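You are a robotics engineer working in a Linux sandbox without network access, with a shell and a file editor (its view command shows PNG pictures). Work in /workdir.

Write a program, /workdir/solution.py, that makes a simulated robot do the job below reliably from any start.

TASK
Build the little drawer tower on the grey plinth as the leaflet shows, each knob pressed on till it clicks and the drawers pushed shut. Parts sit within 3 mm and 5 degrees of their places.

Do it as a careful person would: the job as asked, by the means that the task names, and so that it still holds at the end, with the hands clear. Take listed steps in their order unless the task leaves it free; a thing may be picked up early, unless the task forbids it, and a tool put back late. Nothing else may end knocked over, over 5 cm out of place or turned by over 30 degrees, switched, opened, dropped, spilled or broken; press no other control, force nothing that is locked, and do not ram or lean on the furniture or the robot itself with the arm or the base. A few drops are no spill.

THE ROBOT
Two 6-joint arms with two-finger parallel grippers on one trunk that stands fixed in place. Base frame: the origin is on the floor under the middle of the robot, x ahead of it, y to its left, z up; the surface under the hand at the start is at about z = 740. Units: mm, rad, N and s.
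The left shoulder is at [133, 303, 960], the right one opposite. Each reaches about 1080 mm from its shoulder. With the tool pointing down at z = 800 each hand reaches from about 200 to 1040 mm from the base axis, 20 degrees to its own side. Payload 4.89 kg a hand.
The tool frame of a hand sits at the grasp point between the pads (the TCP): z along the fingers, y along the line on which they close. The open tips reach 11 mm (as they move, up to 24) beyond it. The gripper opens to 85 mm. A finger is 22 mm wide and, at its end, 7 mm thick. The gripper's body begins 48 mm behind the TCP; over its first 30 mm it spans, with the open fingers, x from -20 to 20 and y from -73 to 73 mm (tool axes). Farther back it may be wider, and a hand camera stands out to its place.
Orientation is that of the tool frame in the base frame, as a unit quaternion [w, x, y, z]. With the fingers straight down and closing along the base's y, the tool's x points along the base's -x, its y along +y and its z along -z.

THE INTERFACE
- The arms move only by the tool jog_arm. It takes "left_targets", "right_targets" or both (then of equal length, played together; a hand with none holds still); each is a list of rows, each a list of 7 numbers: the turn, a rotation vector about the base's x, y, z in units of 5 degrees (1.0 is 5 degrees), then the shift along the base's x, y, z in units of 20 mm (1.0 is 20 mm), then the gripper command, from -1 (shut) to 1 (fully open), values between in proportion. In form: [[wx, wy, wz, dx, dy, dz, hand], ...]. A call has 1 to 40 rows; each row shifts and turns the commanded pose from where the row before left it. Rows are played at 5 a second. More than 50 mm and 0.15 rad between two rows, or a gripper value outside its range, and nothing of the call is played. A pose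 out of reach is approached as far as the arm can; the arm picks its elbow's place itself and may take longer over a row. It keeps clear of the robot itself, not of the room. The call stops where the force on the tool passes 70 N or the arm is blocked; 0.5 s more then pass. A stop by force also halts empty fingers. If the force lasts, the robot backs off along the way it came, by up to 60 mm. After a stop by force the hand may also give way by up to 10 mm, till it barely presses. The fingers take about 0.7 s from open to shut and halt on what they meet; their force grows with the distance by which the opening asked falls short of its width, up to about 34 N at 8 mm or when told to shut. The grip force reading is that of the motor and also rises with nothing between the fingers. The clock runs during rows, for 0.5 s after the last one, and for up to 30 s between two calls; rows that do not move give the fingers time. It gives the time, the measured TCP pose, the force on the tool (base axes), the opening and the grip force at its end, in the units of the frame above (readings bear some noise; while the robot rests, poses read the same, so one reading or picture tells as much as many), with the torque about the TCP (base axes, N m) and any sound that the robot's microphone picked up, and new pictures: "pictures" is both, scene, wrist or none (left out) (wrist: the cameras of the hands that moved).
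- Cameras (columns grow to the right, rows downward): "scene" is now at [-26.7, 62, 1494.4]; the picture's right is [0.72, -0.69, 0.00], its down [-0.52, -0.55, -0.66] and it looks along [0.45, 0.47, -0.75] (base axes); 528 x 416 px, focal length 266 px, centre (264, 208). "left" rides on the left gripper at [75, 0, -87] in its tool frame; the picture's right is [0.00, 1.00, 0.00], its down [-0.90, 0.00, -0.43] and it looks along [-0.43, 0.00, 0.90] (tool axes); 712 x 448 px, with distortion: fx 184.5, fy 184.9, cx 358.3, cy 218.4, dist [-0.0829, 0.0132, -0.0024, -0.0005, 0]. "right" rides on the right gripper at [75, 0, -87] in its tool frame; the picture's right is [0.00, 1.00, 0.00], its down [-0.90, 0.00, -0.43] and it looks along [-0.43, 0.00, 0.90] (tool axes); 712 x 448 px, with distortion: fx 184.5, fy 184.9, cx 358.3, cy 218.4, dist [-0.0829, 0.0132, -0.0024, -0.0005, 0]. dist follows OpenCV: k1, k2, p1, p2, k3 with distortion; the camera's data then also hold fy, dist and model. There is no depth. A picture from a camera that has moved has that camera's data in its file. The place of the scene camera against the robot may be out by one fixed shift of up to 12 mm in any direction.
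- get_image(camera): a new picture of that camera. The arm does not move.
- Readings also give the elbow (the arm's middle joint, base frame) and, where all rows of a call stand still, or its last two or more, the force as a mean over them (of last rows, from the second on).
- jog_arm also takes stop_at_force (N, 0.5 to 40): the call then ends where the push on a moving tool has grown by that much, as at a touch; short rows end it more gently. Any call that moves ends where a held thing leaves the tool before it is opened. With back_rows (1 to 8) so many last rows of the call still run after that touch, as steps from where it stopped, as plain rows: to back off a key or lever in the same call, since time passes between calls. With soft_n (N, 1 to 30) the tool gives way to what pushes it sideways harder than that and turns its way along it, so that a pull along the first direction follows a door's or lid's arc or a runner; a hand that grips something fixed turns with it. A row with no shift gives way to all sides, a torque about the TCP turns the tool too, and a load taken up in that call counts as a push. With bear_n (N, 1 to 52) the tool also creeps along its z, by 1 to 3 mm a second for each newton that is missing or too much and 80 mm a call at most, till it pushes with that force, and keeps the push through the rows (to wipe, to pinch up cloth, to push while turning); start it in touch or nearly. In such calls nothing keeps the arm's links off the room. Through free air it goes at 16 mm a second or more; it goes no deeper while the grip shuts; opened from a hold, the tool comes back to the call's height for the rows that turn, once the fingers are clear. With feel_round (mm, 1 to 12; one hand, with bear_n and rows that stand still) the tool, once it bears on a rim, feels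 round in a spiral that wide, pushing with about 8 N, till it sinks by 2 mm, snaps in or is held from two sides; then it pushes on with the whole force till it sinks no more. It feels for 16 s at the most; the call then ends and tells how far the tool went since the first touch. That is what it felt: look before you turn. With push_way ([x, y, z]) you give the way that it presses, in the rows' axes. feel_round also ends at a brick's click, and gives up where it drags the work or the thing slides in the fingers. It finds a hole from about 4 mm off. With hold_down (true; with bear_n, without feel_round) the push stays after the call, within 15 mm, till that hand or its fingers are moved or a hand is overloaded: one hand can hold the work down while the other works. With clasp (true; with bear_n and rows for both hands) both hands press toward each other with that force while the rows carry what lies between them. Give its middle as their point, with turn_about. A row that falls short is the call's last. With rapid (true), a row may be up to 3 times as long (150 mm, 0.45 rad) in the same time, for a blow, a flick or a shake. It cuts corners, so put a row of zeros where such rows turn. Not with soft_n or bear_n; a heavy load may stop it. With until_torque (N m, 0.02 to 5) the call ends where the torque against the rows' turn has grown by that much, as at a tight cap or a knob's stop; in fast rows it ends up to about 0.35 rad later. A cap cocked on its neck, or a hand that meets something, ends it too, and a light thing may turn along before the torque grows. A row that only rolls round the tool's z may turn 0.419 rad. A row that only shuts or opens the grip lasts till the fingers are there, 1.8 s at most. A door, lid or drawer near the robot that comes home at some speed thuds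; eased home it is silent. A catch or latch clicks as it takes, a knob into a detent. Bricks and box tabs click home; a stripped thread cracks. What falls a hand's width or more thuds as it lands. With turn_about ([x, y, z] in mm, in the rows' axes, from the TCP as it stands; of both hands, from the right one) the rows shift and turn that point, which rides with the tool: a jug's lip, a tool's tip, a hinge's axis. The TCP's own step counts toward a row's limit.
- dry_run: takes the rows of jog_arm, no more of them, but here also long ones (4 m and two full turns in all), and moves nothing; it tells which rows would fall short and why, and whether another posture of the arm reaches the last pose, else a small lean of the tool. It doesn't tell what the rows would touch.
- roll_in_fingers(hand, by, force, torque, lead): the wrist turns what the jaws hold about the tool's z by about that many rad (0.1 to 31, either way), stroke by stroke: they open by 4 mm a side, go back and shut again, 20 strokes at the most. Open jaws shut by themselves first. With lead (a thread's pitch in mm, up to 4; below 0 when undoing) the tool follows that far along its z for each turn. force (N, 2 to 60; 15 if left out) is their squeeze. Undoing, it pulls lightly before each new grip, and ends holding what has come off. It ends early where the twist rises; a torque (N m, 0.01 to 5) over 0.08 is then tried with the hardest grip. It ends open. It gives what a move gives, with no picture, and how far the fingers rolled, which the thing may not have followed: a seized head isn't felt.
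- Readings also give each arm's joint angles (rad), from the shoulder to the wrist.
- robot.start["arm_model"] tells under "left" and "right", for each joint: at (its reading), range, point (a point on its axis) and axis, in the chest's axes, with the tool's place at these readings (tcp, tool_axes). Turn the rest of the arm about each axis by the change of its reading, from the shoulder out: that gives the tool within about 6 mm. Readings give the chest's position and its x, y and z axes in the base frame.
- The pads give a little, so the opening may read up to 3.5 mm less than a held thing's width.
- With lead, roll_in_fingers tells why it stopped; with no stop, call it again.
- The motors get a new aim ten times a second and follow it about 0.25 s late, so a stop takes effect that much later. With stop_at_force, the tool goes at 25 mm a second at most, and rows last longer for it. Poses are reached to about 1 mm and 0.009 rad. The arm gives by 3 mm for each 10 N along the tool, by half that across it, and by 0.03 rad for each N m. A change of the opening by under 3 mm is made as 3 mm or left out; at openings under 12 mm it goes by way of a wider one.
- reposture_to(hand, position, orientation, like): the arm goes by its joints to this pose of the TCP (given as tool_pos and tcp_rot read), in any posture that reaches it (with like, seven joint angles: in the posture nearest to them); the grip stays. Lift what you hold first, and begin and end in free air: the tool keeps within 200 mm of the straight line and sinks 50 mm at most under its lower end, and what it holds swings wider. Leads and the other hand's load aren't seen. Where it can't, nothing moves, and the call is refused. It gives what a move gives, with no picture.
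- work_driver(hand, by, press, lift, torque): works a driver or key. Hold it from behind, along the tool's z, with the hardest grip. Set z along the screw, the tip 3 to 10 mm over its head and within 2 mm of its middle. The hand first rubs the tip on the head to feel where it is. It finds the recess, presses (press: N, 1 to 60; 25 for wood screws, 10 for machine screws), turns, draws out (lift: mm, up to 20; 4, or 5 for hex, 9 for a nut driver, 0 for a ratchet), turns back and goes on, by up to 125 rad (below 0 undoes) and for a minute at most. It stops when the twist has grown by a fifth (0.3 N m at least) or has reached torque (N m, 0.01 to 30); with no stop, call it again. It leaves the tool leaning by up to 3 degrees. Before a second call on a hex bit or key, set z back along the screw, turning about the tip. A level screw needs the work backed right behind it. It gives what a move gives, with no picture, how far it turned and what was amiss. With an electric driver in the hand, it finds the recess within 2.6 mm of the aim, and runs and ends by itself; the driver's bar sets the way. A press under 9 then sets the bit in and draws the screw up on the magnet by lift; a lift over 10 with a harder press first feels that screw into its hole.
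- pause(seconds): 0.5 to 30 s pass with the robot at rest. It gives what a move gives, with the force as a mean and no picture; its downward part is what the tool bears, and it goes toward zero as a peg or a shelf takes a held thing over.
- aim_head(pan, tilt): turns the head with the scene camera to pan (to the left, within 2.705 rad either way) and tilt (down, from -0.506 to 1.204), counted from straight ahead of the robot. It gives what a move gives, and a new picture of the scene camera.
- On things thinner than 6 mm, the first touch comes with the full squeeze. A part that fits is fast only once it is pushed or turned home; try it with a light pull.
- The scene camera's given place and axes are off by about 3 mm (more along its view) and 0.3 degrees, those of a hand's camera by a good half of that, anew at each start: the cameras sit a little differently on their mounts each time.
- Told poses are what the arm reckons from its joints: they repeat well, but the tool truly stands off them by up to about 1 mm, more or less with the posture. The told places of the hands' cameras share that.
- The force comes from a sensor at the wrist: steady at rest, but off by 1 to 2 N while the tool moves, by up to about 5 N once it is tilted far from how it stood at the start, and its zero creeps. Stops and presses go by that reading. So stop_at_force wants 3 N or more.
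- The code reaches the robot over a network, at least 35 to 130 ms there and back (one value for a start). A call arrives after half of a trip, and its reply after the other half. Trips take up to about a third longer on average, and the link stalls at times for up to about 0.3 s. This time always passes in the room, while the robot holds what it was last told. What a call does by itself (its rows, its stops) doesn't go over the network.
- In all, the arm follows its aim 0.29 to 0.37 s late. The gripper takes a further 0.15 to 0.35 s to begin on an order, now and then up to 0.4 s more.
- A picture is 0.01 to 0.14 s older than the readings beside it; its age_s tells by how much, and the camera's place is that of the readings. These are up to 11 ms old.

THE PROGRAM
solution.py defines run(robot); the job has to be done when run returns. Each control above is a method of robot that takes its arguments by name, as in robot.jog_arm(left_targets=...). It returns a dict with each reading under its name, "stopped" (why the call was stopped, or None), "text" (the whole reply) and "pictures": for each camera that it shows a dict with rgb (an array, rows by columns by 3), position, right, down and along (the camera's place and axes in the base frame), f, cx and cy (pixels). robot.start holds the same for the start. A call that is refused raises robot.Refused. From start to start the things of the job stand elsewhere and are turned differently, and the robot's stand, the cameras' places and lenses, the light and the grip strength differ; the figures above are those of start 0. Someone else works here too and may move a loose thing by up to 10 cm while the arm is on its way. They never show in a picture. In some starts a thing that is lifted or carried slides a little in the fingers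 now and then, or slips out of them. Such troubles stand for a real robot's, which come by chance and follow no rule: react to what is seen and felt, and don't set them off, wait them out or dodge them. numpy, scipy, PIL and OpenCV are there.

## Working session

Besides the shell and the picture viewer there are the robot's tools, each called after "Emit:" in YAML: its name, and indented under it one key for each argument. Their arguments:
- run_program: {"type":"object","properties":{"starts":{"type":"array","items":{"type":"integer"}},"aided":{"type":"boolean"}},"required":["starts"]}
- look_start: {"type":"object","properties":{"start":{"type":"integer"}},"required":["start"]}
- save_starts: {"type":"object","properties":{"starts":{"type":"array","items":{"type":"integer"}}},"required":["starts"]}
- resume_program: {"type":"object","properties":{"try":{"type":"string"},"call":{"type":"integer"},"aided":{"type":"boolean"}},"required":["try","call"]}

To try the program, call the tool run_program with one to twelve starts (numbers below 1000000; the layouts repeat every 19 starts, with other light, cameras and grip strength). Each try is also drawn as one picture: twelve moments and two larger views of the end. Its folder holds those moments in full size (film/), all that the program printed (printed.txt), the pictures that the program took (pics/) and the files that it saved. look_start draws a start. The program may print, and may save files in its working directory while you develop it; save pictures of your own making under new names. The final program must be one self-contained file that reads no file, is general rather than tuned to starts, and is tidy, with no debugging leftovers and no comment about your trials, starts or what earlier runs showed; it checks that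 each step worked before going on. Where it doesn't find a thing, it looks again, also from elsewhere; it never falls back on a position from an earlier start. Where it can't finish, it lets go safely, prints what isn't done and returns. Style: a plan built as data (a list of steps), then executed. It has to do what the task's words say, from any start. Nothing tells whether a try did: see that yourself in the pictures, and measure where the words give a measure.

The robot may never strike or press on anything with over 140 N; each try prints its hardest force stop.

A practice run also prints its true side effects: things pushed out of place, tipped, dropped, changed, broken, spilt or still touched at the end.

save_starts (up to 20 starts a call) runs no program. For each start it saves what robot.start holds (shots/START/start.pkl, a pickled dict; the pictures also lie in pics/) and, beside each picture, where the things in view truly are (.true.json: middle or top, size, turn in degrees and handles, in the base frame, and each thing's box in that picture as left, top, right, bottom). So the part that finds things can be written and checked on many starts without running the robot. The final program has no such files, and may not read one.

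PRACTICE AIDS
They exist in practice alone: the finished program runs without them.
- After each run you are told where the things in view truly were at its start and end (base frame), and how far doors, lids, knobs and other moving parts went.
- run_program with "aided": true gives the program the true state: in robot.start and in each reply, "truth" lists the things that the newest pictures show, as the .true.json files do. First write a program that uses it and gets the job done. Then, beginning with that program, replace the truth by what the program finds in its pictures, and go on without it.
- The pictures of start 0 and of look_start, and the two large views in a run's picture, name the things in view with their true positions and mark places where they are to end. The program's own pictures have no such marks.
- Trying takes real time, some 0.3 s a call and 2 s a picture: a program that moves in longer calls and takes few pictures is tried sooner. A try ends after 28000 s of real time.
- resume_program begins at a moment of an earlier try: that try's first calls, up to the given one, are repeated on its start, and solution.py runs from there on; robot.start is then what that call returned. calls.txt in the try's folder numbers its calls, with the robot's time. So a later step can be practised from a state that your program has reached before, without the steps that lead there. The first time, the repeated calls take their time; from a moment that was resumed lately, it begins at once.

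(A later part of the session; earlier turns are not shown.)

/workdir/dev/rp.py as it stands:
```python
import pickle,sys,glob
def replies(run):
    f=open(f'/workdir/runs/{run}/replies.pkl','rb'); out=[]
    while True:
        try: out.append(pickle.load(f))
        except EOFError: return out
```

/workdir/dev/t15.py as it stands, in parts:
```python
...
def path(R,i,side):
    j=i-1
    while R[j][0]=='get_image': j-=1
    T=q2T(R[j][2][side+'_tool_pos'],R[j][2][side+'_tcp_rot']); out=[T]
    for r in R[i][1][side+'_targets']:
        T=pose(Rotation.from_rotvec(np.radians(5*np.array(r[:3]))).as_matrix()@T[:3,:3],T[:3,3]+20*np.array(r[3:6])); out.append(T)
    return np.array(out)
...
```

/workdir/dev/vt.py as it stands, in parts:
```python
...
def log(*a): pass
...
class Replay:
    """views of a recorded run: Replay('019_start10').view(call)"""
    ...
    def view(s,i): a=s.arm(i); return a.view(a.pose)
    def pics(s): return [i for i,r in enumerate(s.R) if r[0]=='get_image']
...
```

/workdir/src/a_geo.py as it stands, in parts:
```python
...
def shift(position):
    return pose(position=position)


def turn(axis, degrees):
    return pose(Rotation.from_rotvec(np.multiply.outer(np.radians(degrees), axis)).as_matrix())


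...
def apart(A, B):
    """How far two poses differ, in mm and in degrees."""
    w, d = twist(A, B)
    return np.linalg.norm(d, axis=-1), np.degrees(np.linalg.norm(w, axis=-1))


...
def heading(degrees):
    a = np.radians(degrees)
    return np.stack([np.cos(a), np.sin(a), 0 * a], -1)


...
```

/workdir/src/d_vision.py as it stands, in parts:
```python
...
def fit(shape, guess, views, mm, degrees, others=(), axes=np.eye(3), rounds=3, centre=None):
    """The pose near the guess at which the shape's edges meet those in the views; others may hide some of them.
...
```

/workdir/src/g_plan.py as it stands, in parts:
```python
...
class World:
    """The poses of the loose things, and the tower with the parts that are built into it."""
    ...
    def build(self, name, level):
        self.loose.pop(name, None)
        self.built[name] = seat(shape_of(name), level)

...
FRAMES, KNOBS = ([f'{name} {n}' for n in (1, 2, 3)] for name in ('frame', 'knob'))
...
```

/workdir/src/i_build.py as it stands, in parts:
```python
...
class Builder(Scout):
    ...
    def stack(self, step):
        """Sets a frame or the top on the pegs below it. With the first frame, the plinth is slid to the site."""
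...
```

View /workdir/pics/a.png

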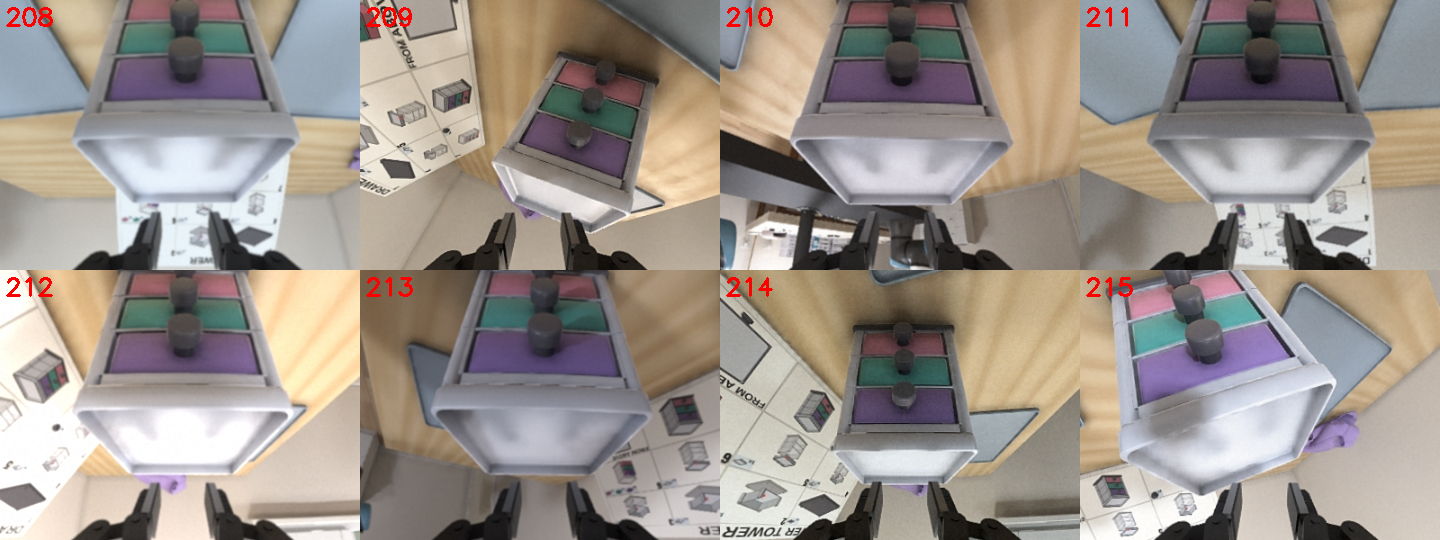

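```bash
cd /workdir; n=$(grep -n "tower is not where" runs/030_start208/log.txt | head -1 | cut -d: -f1); sed -n "$((n-14)),$((n+62))p" runs/030_start208/log.txt | cut -c1-150
```

```text
   sharpen teal drawer 0.48 66 change (0.6 0.5 0.7|0.0 -0.2 0.0) 
   width 2.9 at (0.3 0.0 0.0|-0.2 0.1 0.1)
   in hand teal drawer 0.53 [0.54, 0.54, 0.54] 59 off (0.0 -0.3 -0.1|0.1 -0.0 0.0) w 2.9
   in hand teal drawer 0.47 [0.47, 0.47, 0.47] 59 off (0.0 -0.2 -0.2|-0.0 -0.0 -0.0) w 2.9
   vantage -0.75 [-55.   0.   0.   0.] # 143
   in hand teal drawer 0.59 [0.59, 0.59, 0.59] 59 off (0.1 -0.1 -1.6|-0.0 -0.0 -0.0) w 2.9
   tower 0.49 0.49 107 change (-0.3 0.7 0.4|0.0 -0.3 0.3)  
   in hand teal drawer 0.61 [0.61, 0.61, 0.61] 59 off (0.1 -0.0 -1.6|-0.0 -0.1 -0.0) w 2.9
   ready (-0.4 9.6 0.8|-0.2 -0.1 -0.3)
   in hand teal drawer 0.57 [0.6, 0.61, 0.6] 39 off (0.1 0.1 -1.7|0.1 -0.0 -0.1) w 2.9
   tower 0.35 0.34 90 change (0.1 -0.6 -0.1|-0.2 0.1 -0.2)  
   in 1.0 (-0.8 -54.0 1.4|-0.1 -0.1 -0.4) [-0.4 -0.1 -1.3]
   in hand teal drawer 0.51 [0.52, 0.54, 0.53] 21 off (0.1 0.1 -1.7|-0.0 -0.0 0.0) w 2.9
   tower 0.39 0.39 45 change (-0.7 0.2 -0.8|-0.2 0.2 0.2)  
SETBACK 154 the tower is not where it was
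   in hand teal drawer 0.41 [0.41, 0.44, 0.41] 59 off (0.1 0.2 -2.0|0.0 -0.1 -0.1) w 2.9
   in hand teal drawer 0.50 [0.5, 0.51, 0.5] 59 off (0.1 0.3 -2.0|0.0 -0.1 -0.1) w 2.9
   in hand teal drawer 0.48 [0.47, 0.49, 0.47] 59 off (0.1 0.3 -2.1|0.0 -0.0 -0.1) w 2.9
   find tower 0.48 0.48 (-1.3 0.2 -0.6|0.1 0.4 -0.2) (-1.3 0.2 -0.6|0.1 0.4 -0.2)
   vantage -0.67 [-55.   0.   0.   0.] # 161
   in hand teal drawer 0.59 [0.59, 0.59, 0.59] 59 off (0.1 -0.0 -1.7|-0.0 -0.0 -0.0) w 2.9
   tower 0.47 0.47 106 change (0.9 -0.8 -0.2|0.1 -0.2 0.0)  
   in hand teal drawer 0.62 [0.62, 0.62, 0.62] 59 off (0.1 0.0 -1.7|-0.0 -0.1 -0.0) w 2.9
   ready (-0.0 10.8 0.3|0.1 0.1 -0.4)
   in hand teal drawer 0.56 [0.6, 0.6, 0.6] 39 off (0.1 0.3 -1.8|0.1 -0.0 -0.1) w 2.9
   tower 0.34 0.34 92 change (0.1 0.4 0.5|-0.2 0.1 0.0)  
   in 0.7 (-0.8 -53.8 1.7|0.1 0.1 -0.4) [-0.2  0.3 -2.2]
   SLID 0.49 0.54 (-3.4 -0.0 0.6|-0.1 1.2 0.2)
   in hand teal drawer 0.54 [0.54, 0.54, 0.53] 21 off (0.0 0.0 0.0|-0.0 0.0 -0.0) w 2.9
   tower 0.36 0.26 47 change (0.1 1.5 -0.7|-0.0 0.2 -0.0)  
SETBACK 173 the tower is not where it was
   in hand teal drawer 0.53 [0.55, 0.55, 0.52] 59 off (0.0 -0.1 0.1|-0.3 0.0 -0.0) w 2.9
   in hand teal drawer 0.53 [0.55, 0.55, 0.54] 59 off (-0.0 -0.1 0.1|-0.3 -0.0 -0.0) w 2.9
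   in hand teal drawer 0.47 [0.48, 0.52, 0.48] 59 off (0.0 1.6 -0.1|-0.3 -0.0 -0.1) w 2.9
   find tower 0.44 0.44 (-0.6 -0.9 -0.3|-0.3 0.4 0.0) (-0.6 -0.9 -0.3|-0.3 0.4 0.0)
   vantage -0.71 [ 0.  0.  0. 20.] # 179
   SLID 0.50 0.63 (2.3 0.0 1.0|-0.0 -1.1 -0.1)
   in hand teal drawer 0.63 [0.63, 0.63, 0.63] 59 off (0.0 0.0 0.0|0.0 0.0 -0.0) w 2.9
   tower 0.44 0.42 107 change (0.7 -0.4 -0.5|0.0 -0.2 -0.3)  
   in hand teal drawer 0.61 [0.61, 0.62, 0.61] 59 off (0.1 -0.1 0.1|-0.1 -0.0 0.0) w 2.9
   ready (-0.6 10.0 0.3|0.1 0.1 -0.1)
   in hand teal drawer 0.59 [0.61, 0.6, 0.6] 40 off (0.0 0.1 -0.1|0.2 -0.0 -0.0) w 2.9
   tower 0.30 0.32 92 change (0.6 1.3 -0.5|0.0 0.1 0.0)  
   in 0.3 (-0.3 -54.2 1.7|0.2 0.2 -0.2) [ 0.  -0.2 -0.9]
   in hand teal drawer 0.53 [0.54, 0.54, 0.54] 21 off (0.0 -0.2 -0.1|-0.0 0.0 -0.0) w 2.9
   tower 0.37 0.34 50 change (0.0 2.4 -0.3|0.2 0.2 0.4)  
SETBACK 191 the tower is not where it was
   in hand teal drawer 0.52 [0.54, 0.54, 0.52] 59 off (0.0 0.1 -0.0|0.1 0.0 0.0) w 2.9
   in hand teal drawer 0.47 [0.48, 0.49, 0.48] 59 off (0.1 0.2 -0.4|-0.0 -0.0 -0.0) w 2.9
   in hand teal drawer 0.56 [0.56, 0.56, 0.56] 59 off (0.0 0.1 -0.2|0.1 0.0 0.0) w 2.9
   find tower 0.44 0.44 (-0.2 0.6 -0.3|-0.2 0.2 0.1) (-0.2 0.6 -0.3|-0.2 0.2 0.1)
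   vantage -0.66 [-55.   0.   0.  20.] # 198
   in hand teal drawer 0.62 [0.64, 0.64, 0.64] 59 off (0.0 -0.1 -0.2|-0.1 -0.0 0.0) w 2.9
   tower 0.45 0.45 128 change (0.6 0.8 -0.5|0.4 -0.3 -0.1)  
   in hand teal drawer 0.62 [0.62, 0.64, 0.62] 59 off (0.1 -0.1 -0.1|-0.1 -0.0 0.0) w 2.9
   ready (-0.2 10.5 0.7|-0.1 0.2 -0.1)
   in hand teal drawer 0.60 [0.6, 0.59, 0.6] 39 off (0.0 0.1 -0.2|0.1 -0.0 0.0) w 2.9
   tower 0.32 0.33 90 change (-0.3 -0.3 -0.3|-0.3 0.3 -0.1)  
   in 1.0 (-0.7 -54.0 1.2|0.1 0.1 -0.2) [-0.4 -0.3 -0.7]
   in hand teal drawer 0.54 [0.54, 0.54, 0.54] 21 off (0.0 -0.2 -0.2|-0.0 0.0 -0.0) w 2.9
   tower 0.39 0.36 44 change (-0.8 0.5 -0.5|-0.2 0.3 0.0)  
   tower 0.49 0.49 111 change (0.2 -1.3 -0.2|-0.4 -0.1 -0.0)  
   check teal drawer 0.52 31 (-0.1 1.3 0.2|-0.1 -0.4 -0.5)
   colour 0.76
STEP push shut teal drawer 1 teal drawer # 211
   pushed 1.7 [-3.5  1.9 -0.4]
   vantage -0.71 [ 0. 55. 45.  0.] # 214
   tower 0.53 0.53 125 change (0.6 1.0 0.9|0.2 -0.1 0.4)  
   check teal drawer 0.66 27 (-0.3 -2.1 0.2|-0.3 0.0 0.0)
STEP slide in pink drawer 0 top # 216
  take pink drawer right 1.21 grip (46.9 25.9 42.3|-110.4 110.4 29.6) # 217
   sharpen pink drawer 0.56 55 change (-0.1 0.9 -1.6|0.3 0.5 -0.1) 
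   width 2.9 at (0.0 -0.5 -0.2|-0.2 -0.1 -0.2)
   in hand pink drawer 0.54 [0.54, 0.53, 0.53] 47 off (0.0 -0.2 1.2|0.0 0.0 0.0) w 2.9
   in hand pink drawer 0.54 [0.54, 0.53, 0.54] 47 off (-0.0 -0.2 1.3|0.0 0.0 0.0) w 2.9
   vantage -0.3 [110.  55.  90. -20.] # 226
SETBACK 226 there is no free way for the right hand
```

```bash
cd /workdir; grep -n -E "STEP press|pressed|felt round|heard|check knob|SETBACK" runs/030_start214/log.txt | cut -c1-200; n=$(grep -n "felt round" runs/030_start214/log.txt | head -1 | cut -d: -f1); sed -n "$((n-16)),$((n+14))p" runs/030_start214/log.txt | cut -c1-220
```

```text
118:SETBACK 138 the teal drawer did not go into its place
125:SETBACK 146 the teal drawer did not go into its place
133:SETBACK 154 the teal drawer did not go into its place
157:SETBACK 174 the teal drawer did not go into its place
175:SETBACK 196 the teal drawer did not go into its place
182:SETBACK 204 the teal drawer did not go into its place
200:SETBACK 229 the teal drawer does not lie right in the fingers
236:SETBACK 270 there is no free way for the left hand
282:STEP press on knob 1 0 pink drawer # 315
298:   pressed (-0.0 1.5 0.4|-0.0 -0.3 -0.2) [-0.2 -3.4  1. ] False
299:      #339 stopped in row 5 (right hand): it sank and bears again, or is held from two sides; the commanded pose is now the measured one | the right tool went since the first touch: [1.3, 1.8, 1.6
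300:   felt round (-1.2 1.9 -1.4|-1.4 -1.4 -0.3) [-0.6 -3.6  0.8] True
302:   check knob 1 0.59 7 (1.7 1.2 0.3|-0.1 0.2 0.0)
304:STEP press on knob 2 1 teal drawer # 344
319:      #364 stopped in row 10 (right hand): force's  | heard: snap
320:   pressed (0.4 0.7 1.9|-0.0 -0.2 -0.3) [ 0.1 -1.   1. ] True
322:   check knob 2 0.72 7 (1.5 0.8 0.3|-0.1 0.3 -0.0)
324:STEP press on knob 3 2 purple drawer # 369
343:   pressed (0.1 0.7 3.5|0.1 0.0 -0.1) [ 0.  -0.2  0.1] False
345:   felt round (-0.7 -0.7 -2.6|0.2 -0.7 0.2) [-0.7 -3.5  1.4] False
350:   check knob 3 0.64 7 (1.5 0.6 0.6|0.0 0.0 0.0)
   sharpen knob 1 0.79 7 change (0.3 -0.6 0.0|-0.2 -0.4 0.0) 
   width 20.8 at (-0.1 -0.0 -0.2|-0.2 0.1 -0.1)
   in hand knob 1 0.66 [0.64, 0.63, 0.66] 4 off (0.1 -0.0 0.0|-0.0 -0.0 0.0) w 20.8
   in hand knob 1 0.83 [0.83, 0.83, 0.84] 4 off (-0.0 -0.0 -0.0|-0.0 -0.0 0.0) w 20.8
   vantage -0.59 [-55.   0.  45.   0.] # 326
   in hand knob 1 0.82 [0.82, 0.82, 0.81] 4 off (0.1 -0.0 0.0|0.0 0.0 0.0) w 20.8
   tower 0.65 0.65 106 change (0.5 -0.8 0.7|-0.0 -0.3 -0.2)  
      #332 stopped in row 9 (left hand): force's li | 
   hold (-1.0 0.3 1.2|0.1 -0.5 -0.3) [-3.8 -2.7 34.6]
   in hand knob 1 0.87 [0.87, 0.88, 0.88] 4 off (0.5 -0.0 0.1|-0.0 -0.0 0.0) w 20.8
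   tower 0.74 0.73 43 change (-0.4 1.1 -1.0|0.1 0.1 -0.1)  
   check pink drawer 0.92 8 (0.3 0.2 0.1|0.1 -0.0 0.0)
   ready (0.3 0.4 10.4|0.1 0.1 -0.2)
      #338 stopped in row 13 (right hand): force's  | 
   pressed (-0.0 1.5 0.4|-0.0 -0.3 -0.2) [-0.2 -3.4  1. ] False
      #339 stopped in row 5 (right hand): it sank and bears again, or is held from two sides; the commanded pose is now the measured one | the right tool went since the first touch: [1.3, 1.8, 1.6] / heard: snap
   felt round (-1.2 1.9 -1.4|-1.4 -1.4 -0.3) [-0.6 -3.6  0.8] True
   tower 0.71 0.71 87 change (0.9 1.0 0.9|-0.1 0.1 0.6)  
   check knob 1 0.59 7 (1.7 1.2 0.3|-0.1 0.2 0.0)
   colour 0.97
STEP press on knob 2 1 teal drawer # 344
  take knob 2 right 4.67 grip (-9.4 0.0 27.5|166.3 0.0 68.9) # 345
   sharpen knob 2 0.70 7 change (0.3 0.0 1.0|1.2 1.6 -0.0) 
   width 20.8 at (-0.2 -0.3 -0.6|0.0 0.1 0.0)
   in hand knob 2 0.82 [0.82, 0.82, 0.82] 4 off (-0.0 0.0 -0.0|0.0 -0.0 -0.0) w 20.8
   in hand knob 2 0.89 [0.89, 0.89, 0.89] 4 off (-0.2 0.0 -0.0|0.0 -0.0 -0.0) w 20.8
   vantage -0.59 [-55.   0.  45.   0.] # 353
   in hand knob 2 0.75 [0.75, 0.75, 0.75] 4 off (-0.0 0.0 -0.0|0.0 0.0 -0.0) w 20.8
   tower 0.62 0.62 151 change (1.4 1.2 -0.2|0.1 -0.1 -0.4)  
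      #358 stopped in row 9 (left hand): force's li | 
   hold (-0.7 0.3 1.2|0.2 -0.1 0.4) [-5.  -4.4 36. ]
```

```bash
cd /workdir; sed -n 325,356p runs/030_start214/log.txt | cut -c1-260; echo; n=$(grep -n "SETBACK 226" runs/030_start208/log.txt | head -1 | cut -d: -f1); sed -n "$((n)),$((n+45))p" runs/030_start208/log.txt | cut -c1-130 | grep -v "in hand"
```

```text
   found knob 3 0.46 [539. 248. 752.] [ 0.12 -0.18  0.98]
  refound knob 3 (539.7 247.1 743.8|-10.2 -6.6 -1.2) 
  take knob 3 right 5.27 grip (-9.4 0.0 27.5|166.3 0.0 68.9) # 390
   sharpen knob 3 0.79 7 change (-0.0 -2.3 -0.6|-0.1 0.1 -0.1) 
   width 20.4 at (0.0 0.0 0.2|-0.1 -0.0 0.1)
   in hand knob 3 0.74 [0.74, 0.74, 0.66] 4 off (0.2 -0.0 0.0|-0.0 -0.0 0.0) w 20.4
   SLID 0.46 0.82 (1.4 0.0 1.0|-0.0 0.0 -0.0)
   in hand knob 3 0.82 [0.82, 0.82, 0.83] 4 off (-0.0 0.0 0.0|-0.0 -0.0 0.0) w 20.4
   vantage -0.65 [ 0. 55. 90.  0.] # 399
   in hand knob 3 0.72 [0.72, 0.73, 0.73] 4 off (-0.5 -0.0 -0.1|-0.0 -0.0 -0.0) w 20.8
   tower 0.60 0.60 214 change (0.8 -0.7 -0.2|0.2 -0.1 0.5)  
      #404 stopped in row 9 (left hand): force's li | 
   hold (-0.8 -0.2 0.7|0.1 -0.1 0.0) [-5.2 -5.3 35.4]
   in hand knob 3 0.73 [0.74, 0.74, 0.75] 4 off (-0.3 -0.0 -0.0|0.0 0.0 -0.0) w 20.8
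   tower 0.64 0.64 140 change (-0.2 0.8 0.4|0.2 0.1 0.4)  
   check purple drawer 0.79 8 (0.7 -0.2 -0.0|-0.0 0.2 0.0)
   ready (-0.3 -0.3 11.2|0.1 0.2 -0.1)
      #410 stopped in row 10 (right hand): force's  | 
   pressed (0.1 0.7 3.5|0.1 0.0 -0.1) [ 0.  -0.2  0.1] False
      #411 stopped in row 5 (right hand): it sank and bears again, or is held from two sides; the commanded pose is now the measured one | the right tool went since the first touch: [-0.5, 5.8, 1.0]
   felt round (-0.7 -0.7 -2.6|0.2 -0.7 0.2) [-0.7 -3.5  1.4] False
   in hand knob 3 0.51 [0.61, 0.61, 0.61] 4 off (0.2 -0.0 0.0|-0.0 0.0 -0.0) w 20.8
   check purple drawer 0.82 12 (-0.2 -15.8 0.1|-0.3 -0.0 -0.0)
      #414 stopped in row 22 (right hand): force's  | 
   tower 0.65 0.65 167 change (0.1 1.4 -0.6|-0.1 -0.1 1.8)  
   check knob 3 0.64 7 (1.5 0.6 0.6|0.0 0.0 0.0)
   colour 1.0
STEP push shut teal drawer 1 teal drawer # 419
   vantage -0.54 [ 0.  0. 45.  0.] # 420
   tower 0.68 0.68 134 change (1.3 1.6 0.3|0.2 0.1 -2.1)  
   check teal drawer 0.75 18 (-0.1 -1.9 -0.0|0.0 0.1 -0.0)
STEP push shut pink drawer 0 pink drawer # 422

SETBACK 226 there is no free way for the right hand
   vantage -0.28 [110.  55.  90. -20.] # 226
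SETBACK 226 there is no free way for the right hand
   vantage -0.3 [110.  55.  90. -20.] # 226
SETBACK 226 there is no free way for the right hand
   vantage -0.17 [-55.   0.  90.  20.] # 226
   tower 0.57 0.57 81 change (-0.7 1.3 0.8|-0.1 0.0 -0.3)  
   ready (0.2 10.2 0.1|0.2 0.1 -0.0)
   tower 0.53 0.46 8 change (0.0 0.8 -0.1|-0.0 0.1 -0.6)  
   in 0.5 (0.2 -53.4 1.6|-0.0 -0.0 -0.0) [ 0.6 -1.4  0.2]
   tower 0.46 0.59 24 change (-0.2 -0.8 0.2|-0.0 0.0 -0.1) (-5.5 12.3 -0.6|-0.0 0.1 -3.5) 
SETBACK 237 the tower is not where it was
   find tower 0.52 0.52 (-0.7 -1.0 0.0|-0.0 0.2 -0.0) (-0.7 -1.0 0.0|-0.0 0.2 -0.0)
   vantage -0.08 [-55. -55.  45.  20.] # 243
   tower 0.53 0.54 50 change (0.2 1.7 0.3|0.0 0.0 0.3)  
   ready (0.2 9.9 0.1|-0.0 -0.1 0.1)
   tower 0.49 0.51 8 change (-0.1 0.5 -0.1|-0.0 -0.0 -0.5)  
   in 0.6 (-0.4 -54.1 1.6|0.3 0.2 -0.2) [ 1.1 -1.   1.4]
   tower 0.50 0.59 21 change (1.4 0.9 -0.5|-0.0 -0.0 -0.8) (-6.2 12.2 -0.4|-0.0 -0.1 -1.5) 
   tower 0.48 0.48 69 change (-1.5 -1.3 0.3|-0.0 -0.1 -1.0)  
   check pink drawer 0.62 45 (2.6 1.6 -0.2|0.8 0.2 1.4)
   colour 0.99
STEP push shut pink drawer 0 pink drawer # 256
      #260 stopped in row 18 (left hand): force's l | 
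   pushed 5.2 [-0.5  0.  -0.1]
   vantage -0.6 [-110.   55.   45.    0.] # 261
   tower 0.49 0.49 147 change (1.6 1.3 -0.7|0.0 -0.1 0.7)  
   check pink drawer 0.65 28 (0.7 0.5 0.3|-0.3 -0.1 0.5)
STEP slide in purple drawer 2 top # 263
  take purple drawer right 1.3 grip (46.9 25.9 42.3|-110.4 110.4 29.6) # 264
   sharpen purple drawer 0.57 58 change (-0.4 0.7 -2.0|0.5 -0.2 -0.3) 
   width 2.9 at (-0.6 -0.5 -0.4|-0.0 0.1 -0.0)
   vantage -0.58 [  0. 110.  90.   0.] # 272
```

```bash
cd /workdir; cat > dev/t44.py <<'E'
import sys; sys.path.insert(0,'/workdir/dev')
from rp import replies
R=replies(sys.argv[1])
for i in range(int(sys.argv[2]),int(sys.argv[3])):
    n,kw,r=R[i]
    print(i,n,{k:(len(v) if isinstance(v,list) and k.endswith('targets') else v) for k,v in kw.items() if k!='push_way'},r.get('clock'),r.get('right_tool_pos'),r.get('right_contact_force'),r.get('left_contact_force'),[l for l in r['text'].split('\n') if 'heard' in l])
E
python dev/t44.py 030_start214 404 420 | cut -c1-230; grep -h -E "^   (pressed|felt round)" runs/0{26,27,29,30}_*/log.txt | awk '{print $1, $NF}' | sort | uniq -c; grep -h -A3 -E "^   pressed.*False" runs/0{26,27,29,30}_*/log.txt | grep -E "pressed|felt" | cut -c1-100
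```

```text
404 jog_arm {'left_targets': 9, 'stop_at_force': 5.0} 962.1 [543.2, 438.4, 875.1] [0.6, -0.2, 0.4] [1.0, -1.2, 0.5] []
405 jog_arm {'left_targets': 5, 'bear_n': 35, 'hold_down': True} 963.9 [542.7, 438.1, 875.8] [0.6, 0.1, 0.2] [-5.2, -5.3, 35.4] []
406 jog_arm {'right_targets': 2} 965.9 [546.0, 450.8, 874.4] [0.1, -0.4, 0.9] [-4.3, -5.2, 35.5] []
407 get_image {'camera': 'right'} None None None None []
408 jog_arm {'right_targets': 2} 967.5 [549.3, 462.8, 875.6] [0.5, -0.1, 0.6] [-4.1, -4.5, 35.3] []
409 jog_arm {'right_targets': 2} 968.6 [549.6, 467.1, 875.7] [0.3, -0.1, 0.8] [-3.8, -4.8, 35.2] []
410 jog_arm {'right_targets': 14, 'stop_at_force': 18.0} 971.2 [551.8, 474.5, 875.4] [0.0, -0.2, 0.1] [-2.3, -3.4, 35.5] []
411 jog_arm {'right_targets': 5, 'bear_n': 22, 'feel_round': 4} 976.3 [551.4, 481.0, 876.5] [-0.7, -3.5, 1.4] [-0.5, -0.7, 34.3] []
412 jog_arm {'right_targets': 5} 978.0 [548.2, 462.6, 876.6] [0.7, -0.3, 0.9] [-0.7, -1.0, 34.2] []
413 get_image {'camera': 'right'} None None None None []
414 jog_arm {'right_targets': 23, 'stop_at_force': 28.0} 983.1 [552.2, 481.4, 876.7] [-0.4, -5.9, 1.2] [-0.4, 1.8, 35.2] []
415 jog_arm {'right_targets': 5} 985.3 [550.4, 482.6, 875.8] [-1.5, -2.3, 0.9] [0.1, 1.7, 34.9] []
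416 jog_arm {'right_targets': 6} 987.2 [543.3, 435.4, 927.1] [0.2, -0.3, 0.4] [0.4, 1.3, 35.3] []
417 get_image {'camera': 'right'} None None None None []
418 jog_arm {'left_targets': 6} 989.2 [543.9, 436.0, 926.2] [0.3, -0.4, 0.2] [1.4, -0.6, -1.2] []
419 jog_arm {'left_targets': 2} 990.4 [543.9, 436.1, 926.1] [0.2, -0.3, 0.4] [0.5, -1.0, -0.7] []
      1 felt False
     13 felt True
     14 pressed False
     81 pressed True
   pressed (0.1 0.1 7.1|0.2 -0.1 0.0) [-2.7 -0.2  0.1] False
   felt round (-0.7 1.5 1.0|0.9 -0.9 0.1) [-3.3 -0.5  0.5] True
   pressed (0.4 -0.4 6.2|0.2 -0.4 -0.0) [-2.8 -0.5 -0.1] False
   felt round (-0.2 1.6 0.2|-0.2 -0.5 0.0) [-3.  -0.7  0.2] True
   pressed (-0.3 -1.5 3.8|-0.1 -0.5 -0.1) [-4.8  1.4 -0.8] False
   felt round (1.6 -0.5 -2.7|2.7 -0.4 0.1) [-6.9  2.4 -0.9] True
   pressed (0.3 -0.4 4.8|-0.4 -0.1 0.3) [-2.3 -0.3 -0.1] False
   felt round (-1.2 -1.2 -2.2|-0.5 0.1 0.0) [-2.5  0.7 -0.5] True
   pressed (0.4 0.8 5.1|0.2 -0.4 -0.0) [ 2.1 -1.6  0.7] False
   felt round (1.0 1.3 -0.3|0.7 -0.8 -0.0) [ 2.2 -2.6  1. ] True
   pressed (0.2 0.2 4.8|-0.1 -0.4 -0.1) [ 3.  -1.7  1.2] False
   felt round (0.8 0.9 -0.5|0.4 -0.7 -0.1) [ 2.6 -2.4  0.5] True
   pressed (0.2 -0.7 4.7|-0.2 -0.7 -0.1) [2.6 1.5 1.8] False
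   felt round (-0.7 -0.5 -1.6|-0.6 -0.1 -0.0) [1.  1.9 1.7] True
   pressed (-0.2 -0.1 8.3|-0.2 -0.4 0.1) [1.5 0.2 0.5] False
   felt round (-1.3 -0.3 3.7|-0.9 -0.9 -0.2) [ 3.   1.3 -0.8] True
   pressed (-1.1 -0.5 3.7|0.2 -0.5 0.0) [ 1.5  0.8 -0.3] False
   felt round (0.3 0.5 -1.3|0.6 -1.7 -0.2) [ 4.1  1.9 -0.6] True
   pressed (0.4 -0.0 4.9|0.2 -0.1 0.1) [-1.3 -0.4  0.3] False
   felt round (0.2 0.5 -0.9|0.3 -1.3 -0.2) [-3.  -0.9  1.1] True
   pressed (-0.4 -0.6 5.4|0.2 -0.2 0.2) [-0.5 -2.1  0.8] False
   felt round (-0.5 -0.2 -0.5|1.0 -0.4 0.1) [-0.8 -0.7  1.2] True
   pressed (-0.0 1.5 0.4|-0.0 -0.3 -0.2) [-0.2 -3.4  1. ] False
   felt round (-1.2 1.9 -1.4|-1.4 -1.4 -0.3) [-0.6 -3.6  0.8] True
   pressed (0.1 0.7 3.5|0.1 0.0 -0.1) [ 0.  -0.2  0.1] False
   felt round (-0.7 -0.7 -2.6|0.2 -0.7 0.2) [-0.7 -3.5  1.4] False
   pressed (0.3 -0.6 7.0|-0.2 -0.4 0.1) [-2.  -0.5  0.3] False
   felt round (-0.1 0.4 0.3|1.2 -1.2 -0.1) [-3.2  0.3  2.1] True
```

```bash
cd /workdir; cp solution.py dev/sol_030.py; cat > solution.py <<'E'
import numpy as np
from scipy.spatial.transform import Rotation
def run(robot):
    d=np.array([0.174,0.985,0.0]); s=np.array([0.985,-0.174,0]); z=np.array([0,0,1.0])
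    def say(tag,r):
        p=np.array(r['right_tool_pos']); print(tag,'along %.1f side %.1f z %.1f'%(p@d,p@s,p[2]),r['right_contact_force'],r['left_contact_force'],r['right_gripper_width'],[l for l in r['text'].split('\n') if 'heard' in l],(r['stopped'] or '')[:50])
    def mv(v,n=1,hand=-1,w=(0,0,0),**kw):
        return robot.jog_arm(right_targets=[[*(np.array(w)/5/n),*(np.array(v)/20/n),hand]]*n,**kw)
    say('start',robot.start)
    # open a little so that the knob can right itself, shut again, press
    say('open',mv(0*d,5,-0.2))
    say('back',mv(-30*d,6,-0.2))
    r=robot.get_image(camera='right')
    say('shut',mv(0*d,6,-1))
    say('down',mv(-3*z,2,-1))
    say('press',mv(30*d,20,-1,stop_at_force=18))
    say('bear',mv(0*d,6,-1,bear_n=22,push_way=d.tolist()))
    say('back',mv(-30*d,6,-1))
    r=robot.get_image(camera='right')
E
```

```text
(no output)
```

Emit:
resume_program:
  try: "030_start214"
  call: 414
  aided: true

```text
start 214: the program ran to its end; ended at 998 s after 9 calls; force stops 0; side effects: tw top is still touched; picture: runs/031_start214/film.png
truly, at the start (base frame, mm): grey plinth middle [443.0, 584.0, 748.0], turned 124.0 degrees; tower frame middle [369.0, 779.0, 770.0], turned -92.0 degrees; little pink drawer middle [447.0, 385.0, 803.0], turned -88.0 degrees; tower frame middle [373.0, 930.0, 770.0], turned -92.0 degrees; little teal drawer middle [532.0, 387.0, 803.0], turned -88.0 degrees; tower frame middle [521.0, 774.0, 770.0], turned -92.0 degrees; little purple drawer middle [362.0, 383.0, 803.0], turned -88.0 degrees; tower top middle [525.0, 926.0, 757.0], turned -92.0 degrees; drawer knob middle [380.0, 278.0, 752.0], turned 92.0 degrees; drawer knob middle [473.0, 292.0, 752.0], turned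 -63.0 degrees; drawer knob middle [539.0, 249.0, 753.0], turned 156.0 degrees; frame tray middle [447.0, 852.0, 745.0], turned -92.0 degrees; drawer tray middle [448.0, 345.0, 745.0], turned -88.0 degrees
truly, at the end (base frame, mm): grey plinth middle [567.0, 562.0, 748.0], turned 170.0 degrees; tower frame middle [568.0, 563.0, 822.0], turned -10.0 degrees; little pink drawer middle [568.0, 559.0, 773.0], turned -10.0 degrees; tower frame middle [568.0, 563.0, 868.0], turned -10.0 degrees; little teal drawer middle [567.0, 559.0, 819.0], turned -10.0 degrees; tower frame middle [568.0, 562.0, 776.0], turned -10.0 degrees; little purple drawer middle [568.0, 559.0, 865.0], turned -10.0 degrees; tower top middle [568.0, 563.0, 901.0], turned 170.0 degrees; drawer knob middle [557.0, 496.0, 773.0], turned 170.0 degrees; drawer knob middle [556.0, 497.0, 819.0], turned -10.0 degrees; drawer tray middle [448.0, 345.0, 745.0], turned -88.0 degrees; leaflet middle [799.0, 594.0, 873.0], turned -82.0 degrees; frame tray middle [447.0, 852.0, 745.0], turned -92.0 degrees
start along 570.5 side 460.0 z 876.5 [-0.4, -5.9, 1.2] [-0.4, 1.8, 35.2] 20.8 [] stopped in row 22 (right hand): the force on the t
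open along 571.1 side 457.7 z 875.5 [-1.8, -3.0, 1.1] [0.2, 1.9, 34.7] 34.4 [] 
back along 541.5 side 458.8 z 876.1 [0.5, -0.2, 0.0] [0.2, 1.5, 35.5] 34.0 [] 
shut along 541.6 side 459.1 z 876.9 [0.3, -0.2, 0.3] [0.1, 0.8, 35.1] 0.0 [] 
down along 542.1 side 459.1 z 873.5 [0.4, -0.1, 0.5] [0.1, 0.6, 35.1] 0.0 [] 
press along 553.6 side 459.6 z 874.1 [-0.8, -3.7, 0.8] [1.1, 1.5, 35.5] 0.0 ['heard: snap'] stopped in row 13 (right hand): the force on the t
bear along 554.8 side 459.7 z 874.3 [-5.6, -20.1, 0.9] [2.1, 4.3, 33.9] 0.0 [] 
back along 530.5 side 458.5 z 873.5 [0.6, 0.2, 0.1] [0.9, 2.6, 35.1] 0.0 []
```

```bash
cd /workdir; sed -n 106,215p runs/030_start214/log.txt | cut -c1-120 | sed 's/\[[0-9., ]*\] //' | grep -v -E "find tower|still there|^      #"
```

```text
  take teal drawer left 1.44 grip (46.9 23.1 48.7|-105.4 105.4 36.3) # 122
   sharpen teal drawer 0.56 53 change (-0.3 -0.0 -0.4|-0.0 0.4 -0.0) 
   width 2.8 at (-0.2 0.1 -0.6|-0.1 0.1 0.1)
   in hand teal drawer 0.53 41 off (-0.0 -0.1 0.3|-0.2 0.0 -0.0) w 2.8
   in hand teal drawer 0.52 40 off (-0.0 0.6 0.3|-0.2 -0.0 -0.0) w 2.8
   vantage -0.38 [-110.   55.   90.   20.] # 130
   SLID 0.40 0.58 (-1.4 0.0 5.6|0.1 2.2 -0.0)
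   in hand teal drawer 0.58 40 off (0.0 -0.0 0.0|0.0 -0.0 0.0) w 2.8
   tower 0.48 0.48 175 change (2.5 -0.0 -0.3|0.6 -0.1 -1.0)  
   in hand teal drawer 0.53 40 off (0.0 -0.3 0.3|-0.2 -0.0 -0.0) w 3.2
   ready (-0.1 9.7 -0.1|-0.0 0.1 0.2)
SETBACK 138 the teal drawer did not go into its place
   vantage -0.28 [-110.   55.   90.   20.] # 138
   in hand teal drawer 0.60 40 off (0.0 -0.5 0.2|-0.1 -0.1 -0.0) w 3.2
   tower 0.47 0.47 178 change (-0.4 0.5 -0.5|-0.2 -0.0 0.2)  
   in hand teal drawer 0.54 40 off (0.0 -1.3 0.7|-0.2 -0.0 0.0) w 3.2
   ready (0.2 9.7 0.6|-0.1 0.2 0.1)
SETBACK 146 the teal drawer did not go into its place
   vantage -0.23 [-110.    0.   90.    0.] # 146
   SLID 0.42 0.57 (-0.5 -0.0 0.6|0.0 4.0 -0.0)
   in hand teal drawer 0.57 39 off (0.0 0.0 0.0|-0.0 -0.0 0.0) w 3.2
   tower 0.51 0.50 119 change (0.3 0.8 -0.8|-0.1 0.1 0.1)  
   in hand teal drawer 0.54 39 off (-0.0 -0.9 0.1|-0.3 -0.0 -0.0) w 3.2
   ready (-0.4 9.7 -0.0|-0.0 0.1 0.1)
SETBACK 154 the teal drawer did not go into its place
   SLID 0.27 0.56 (-1.4 0.0 10.6|0.1 -2.8 0.0)
   in hand teal drawer 0.56 41 off (-0.0 0.0 0.0|-0.0 -0.0 0.0) w 2.8
   in hand teal drawer 0.58 41 off (-0.0 0.1 -0.2|-0.1 -0.0 -0.0) w 3.2
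   SLID 0.57 0.64 (0.8 0.5 -1.7|2.0 -0.1 0.7)
   in hand teal drawer 0.64 46 off (0.0 0.0 -0.0|-0.0 -0.0 -0.0) w 3.2
   in hand teal drawer 0.52 45 off (0.1 -0.1 0.0|-0.1 -0.1 0.1) w 3.2
   in hand teal drawer 0.57 46 off (0.1 -0.1 0.0|0.0 -0.0 0.0) w 3.2
   SLID 0.29 0.47 (-2.4 0.1 9.5|0.0 -1.6 -0.1)
   in hand teal drawer 0.47 47 off (0.0 0.0 -0.0|-0.0 -0.0 0.0) w 3.2
   found pink drawer 0.49 [-0.01 -1.    0.  ]
   hues ('pink drawer',) [-8.]
  refound pink drawer (426.2 385.1 857.0|-70.6 67.9 -68.5) 
   vantage -0.31 [110.  55.  45. -20.] # 166
   SLID 0.25 0.33 (1.5 -0.0 0.2|0.0 3.2 -0.1)
   SLID 0.33 0.60 (-4.7 0.0 -0.4|-0.5 0.9 -3.8)
   in hand teal drawer 0.60 40 off (-0.0 0.0 0.0|0.0 0.0 0.0) w 3.2
   tower 0.45 0.45 180 change (-1.4 3.8 -1.4|-0.1 0.2 0.4)  
   SLID 0.48 0.56 (2.3 0.5 -4.1|2.2 -0.7 1.1)
   in hand teal drawer 0.56 44 off (0.0 0.0 0.0|-0.0 0.0 0.0) w 3.2
   ready (-0.5 9.8 -0.4|0.1 -0.0 0.1)
SETBACK 174 the teal drawer did not go into its place
  stopover ('left', np.float64(1.5), '(447.5 610.0 852.0|-89.0 -15.7 15.7)')
   SLID 0.33 0.46 (-3.3 0.0 7.6|0.1 2.6 -0.0)
   SLID 0.46 0.65 (2.2 1.2 -4.7|2.7 -0.8 1.0)
   in hand teal drawer 0.65 43 off (0.0 0.0 0.0|-0.0 -0.0 0.0) w 3.2
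  take teal drawer left 1.09 grip (46.9 25.9 42.3|-110.4 110.4 29.6) # 180
   sharpen teal drawer 0.55 56 change (-0.8 -0.5 0.8|0.1 0.6 -0.1) 
   width 2.8 at (-0.1 -0.9 -0.1|0.0 0.0 -0.3)
   in hand teal drawer 0.53 47 off (-0.0 0.4 0.2|-0.1 0.0 -0.0) w 2.8
   in hand teal drawer 0.53 47 off (-0.0 0.4 0.2|-0.1 0.0 -0.0) w 2.8
   vantage -0.23 [-110.    0.   90.    0.] # 188
   SLID 0.30 0.52 (-4.0 -0.0 4.5|0.0 -2.0 0.0)
   in hand teal drawer 0.52 46 off (0.0 0.0 0.0|0.0 -0.0 0.0) w 2.8
   tower 0.50 0.50 108 change (1.2 -2.5 0.5|0.2 -0.1 0.5)  
   in hand teal drawer 0.46 46 off (0.0 0.7 -0.7|0.0 -0.0 -0.0) w 2.8
   ready (0.3 9.5 -0.0|-0.3 0.1 0.4)
SETBACK 196 the teal drawer did not go into its place
   vantage -0.28 [-110.    0.   90.   20.] # 196
   in hand teal drawer 0.43 47 off (0.0 -0.3 -0.4|-0.1 -0.0 -0.0) w 2.8
   tower 0.46 0.46 142 change (1.2 1.2 -0.4|0.1 -0.1 -0.4)  
   in hand teal drawer 0.43 46 off (0.0 0.4 -0.5|-0.0 -0.0 -0.1) w 2.8
   ready (0.1 10.0 -0.4|0.1 -0.1 -0.0)
SETBACK 204 the teal drawer did not go into its place
   in hand teal drawer 0.47 46 off (-0.0 0.3 -0.4|-0.2 -0.0 -0.1) w 2.8
   in hand teal drawer 0.40 46 off (-0.1 -0.3 0.0|-0.1 0.0 -0.0) w 2.8
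   in hand teal drawer 0.43 46 off (-0.0 0.0 -0.1|-0.2 -0.0 -0.1) w 2.8
  stopover ('left', np.float64(1.6), '(401.5 607.7 852.0|-90.0 0.0 0.0)')
   in hand teal drawer 0.53 46 off (-0.0 -0.3 -0.0|-0.3 -0.0 -0.0) w 2.8
  take teal drawer left 1.04 grip (46.9 25.9 42.3|-110.4 110.4 29.6) # 217
   sharpen teal drawer 0.54 57 change (0.8 -0.4 -0.6|0.1 0.1 0.0) 
   width 2.8 at (0.0 -0.1 -0.2|-0.4 -0.1 0.0)
   in hand teal drawer 0.51 47 off (-0.0 0.2 0.6|-0.1 -0.0 -0.0) w 2.8
   in hand teal drawer 0.54 47 off (-0.0 -0.0 0.6|-0.2 -0.0 0.0) w 2.8
   vantage -0.28 [-110.   55.   90.   20.] # 225
   in hand teal drawer 0.47 47 off (-0.0 1.2 0.0|0.1 -0.0 -0.0) w 2.8
   tower 0.47 0.47 167 change (0.9 1.3 -0.7|0.3 -0.1 0.5)  
   in hand teal drawer 0.40 47 off (0.0 -0.0 0.3|-0.0 -0.0 -0.0) w 2.8
SETBACK 229 the teal drawer does not lie right in the fingers
  stopover ('left', np.float64(1.5), '(402.5 608.8 852.0|-90.0 0.0 0.0)')
   SLID 0.30 0.57 (-2.5 0.0 4.5|-0.0 1.7 0.0)
   in hand teal drawer 0.57 45 off (-0.0 -0.0 0.0|-0.0 0.0 0.0) w 2.8
  take teal drawer left 1.01 grip (46.9 25.9 42.3|-110.4 110.4 29.6) # 235
   sharpen teal drawer 0.53 56 change (0.7 -0.5 0.4|0.2 0.4 -0.0) 
   width 2.8 at (0.3 -0.4 0.4|-0.0 -0.1 0.0)
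   in hand teal drawer 0.52 47 off (-0.0 0.1 0.0|-0.0 -0.0 -0.0) w 2.8
   in hand teal drawer 0.54 47 off (-0.0 0.0 -0.0|-0.1 -0.0 -0.0) w 2.8
   vantage -0.24 [-110.    0.   90.    0.] # 243
   in hand teal drawer 0.51 47 off (0.0 0.6 -0.1|0.3 0.0 -0.0) w 2.8
   tower 0.49 0.49 101 change (-0.1 0.1 -0.4|-0.2 0.1 0.1)  
   in hand teal drawer 0.42 47 off (0.0 0.1 -0.2|-0.0 -0.0 -0.0) w 2.8
   ready (-0.3 10.4 -0.3|0.4 -0.0 0.1)
   in hand teal drawer 0.49 46 off (0.0 -0.0 -0.1|0.1 -0.0 -0.0) w 2.8
```

```bash
cd /workdir; cat > dev/t45.py <<'E'
import glob,re,numpy as np
rows=[]; allv=[]
for f in sorted(glob.glob('/workdir/runs/0[23]*/log.txt')):
    L=open(f).read().split('\n')
    for i,l in enumerate(L):
        if re.match(r'   in -?\d',l) and float(l.split()[1])<12:
            t=[x for x in L[i+1:i+6] if x.startswith('   tower')]
            if t:
                p=t[0].split(); rows.append((float(p[1]),float(p[2]),int(p[3]),f.split('/')[-2],t[0][22:110]))
        if l.startswith('   tower'): allv.append((float(l.split()[1]),f.split('/')[-2]))
rows.sort()
for r in rows[:12]: print(r)
print(len(rows),np.percentile([r[0] for r in rows],[10,50,90]))
print([r for r in rows if r[1]>r[0]+0.04])
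E
python dev/t45.py | cut -c1-900; grep -h -B1 "tower is not where" runs/0[23]*/log.txt | grep "   tower" | cut -c1-140
```

```text
   tower 0.39 0.39 96 change (0.0 0.6 0.3|-0.1 -0.2 0.2)  [true off [-1.5 -0.6  1. ] yaw 179.9]
   tower 0.39 0.42 104 change (-2.5 -0.2 0.1|-0.1 0.4 0.3)  [true off [-1.   2.  -0.4] yaw -0.3]
   tower 0.67 0.80 47 change (-1.4 1.1 -0.3|0.0 -0.1 0.1) (11.5 4.2 -0.1|0.0 -0.1 0.5) [true off [-0.8  1.6 -0.5] yaw -179.7]
   tower 0.49 0.54 19 change (0.6 -0.8 0.2|-0.1 -0.1 -1.2) (-1.4 -16.0 -0.2|-0.2 -0.1 0.6) [true off [-1.2  0.9  1.7] yaw -1.4]
   tower 0.00 0.00 0 change (0.0 0.0 -1.0|0.1 -0.1 -0.0)  [true off [-0.2 -1.2 -0.5] yaw -179.4]
   tower 0.41 0.41 216 change (0.6 -0.7 -0.9|0.1 -0.1 -0.2)  [true off [ 1.4 -0.2 -0.8] yaw -0.4]
   tower 0.42 0.42 220 change (1.1 1.0 -1.0|0.3 -0.1 1.2)  [true off [ 0.9 -0.4 -0.7] yaw -0.5]
   tower 0.40 0.39 230 change (1.3 0.4 -0.6|0.2 -0.2 -0.2)  [true off [ 1.5  2.  -0.4] yaw -0.7]
   tower 0.37 0.37 223 change (-1.7 -0.2 -0.2|-0.1 0.3 0.4)  [true off [-0.2  0.7  0.1] yaw -0.4]
   tower 0.39 0.39 45 change (-0.7 0.2 -0.8|-0.2 0.2 0.2)  
   tower 0.36 0.26 47 change (0.1 1.5 -0.7|-0.0 0.2 -0.0)  
   tower 0.37 0.34 50 change (0.0 2.4 -0.3|0.2 0.2 0.4)  
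   tower 0.46 0.59 24 change (-0.2 -0.8 0.2|-0.0 0.0 -0.1) (-5.5 12.3 -0.6|-0.0 0.1 -3.5) 
   tower 0.36 0.35 218 change (0.8 -0.5 -0.0|-0.2 -0.0 0.0)  
   tower 0.36 0.36 219 change (-0.2 1.1 -0.8|-0.3 0.0 -0.1)  
   tower 0.40 0.39 227 change (-0.0 0.2 -0.8|-0.3 -0.1 -0.2)  Traceback (most recent call last):
  File "/workdir/dev/t45.py", line 9, in <module>
    p=t[0].split(); rows.append((float(p[1]),float(p[2]),int(p[3]),f.split('/')[-2],t[0][22:110]))
                                                         ~~~^^^^^^
ValueError: invalid literal for int() with base 10: 'change'
```

```bash
cd /workdir; cat > dev/t46.py <<'E'
exec(open('/workdir/dev/vt.py').read())
import re
rng=np.random.default_rng(1)
for run,tower in (('030_start208',(850,75,-137)),('030_start214',(567,561,-10)),('029_start200',(808,59,-125)),('029_start204',(838,117,-22))):
    r=Replay(run); L=open(f'/workdir/runs/{run}/log.txt').read().split('STEP ')
    blk=[b for b in L if b.startswith('slide in')][0]; a=int(blk.split('\n')[0].split('#')[1]); van=int(re.findall(r'vantage.*# (\d+)',blk)[-1])
    ps=[p for p in r.pics() if p>van][:5]
    w=World(); w.built['plinth']=np.eye(4)
    for l,n in enumerate(FRAMES+['top']): w.build(n,l)
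    T0=shift((*tower[:2],740))@turn(Z,tower[2]); shape=w.stack()
    for p in ps:
        v=r.view(p); T=fit(shape,T0,[v],(9,9,.8),(.15,.15,4)).pose
        def sup(G):
            f,wd=(fit(shape,G,[v],(o,o,.8),(.15,.15,min(.6*o,4))) for o in (2.5,9))
            g=wd if f.support<min(.55,wd.support-.04-2/(f.seen+1)) else f
            return g.support if apart(g.pose,G)[0]<=12 else 0
        s=[sup(T@shift(d*heading(an))) for d,an in zip(rng.uniform(20,70,10),[90,90,90,*rng.uniform(0,360,7)])]
        print(run[-3:],p,'true %.2f'%sup(T),'off',np.sort(s)[::-1][:5])
E
OMP_NUM_THREADS=1 python dev/t46.py
```

```text
208 200 true 0.44 off [0.26 0.23 0.21 0.2  0.2 ]
208 202 true 0.34 off [0.24 0.24 0.22 0.21 0.2 ]
208 206 true 0.26 off [0.25 0.21 0.14 0.12 0.1 ]
208 208 true 0.36 off [0.21 0.21 0.13 0.1  0.1 ]
208 211 true 0.44 off [0.27 0.19 0.15 0.15 0.12]
214 245 true 0.50 off [0.3  0.23 0.   0.   0.  ]
214 247 true 0.16 off [0.32 0.32 0.29 0.21 0.2 ]
214 251 true 0.18 off [0.22 0.22 0.2  0.18 0.17]
214 253 true 0.28 off [0.22 0.22 0.2  0.19 0.18]
214 256 true 0.35 off [0.26 0.26 0.26 0.21 0.2 ]
200 115 true 0.55 off [0.27 0.24 0.24 0.   0.  ]
200 117 true 0.23 off [0.18 0.13 0.11 0.11 0.1 ]
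200 121 true 0.28 off [0.16 0.15 0.14 0.12 0.11]
200 123 true 0.41 off [0.2  0.18 0.17 0.   0.  ]
200 126 true 0.54 off [0.27 0.   0.   0.   0.  ]
204 131 true 0.57 off [0.32 0.32 0.29 0.27 0.24]
204 133 true 0.45 off [0.27 0.21 0.18 0.17 0.15]
204 137 true 0.47 off [0.29 0.28 0.25 0.25 0.25]
204 139 true 0.43 off [0.18 0.17 0.17 0.17 0.17]
204 142 true 0.58 off [0.35 0.34 0.34 0.24 0.15]
```

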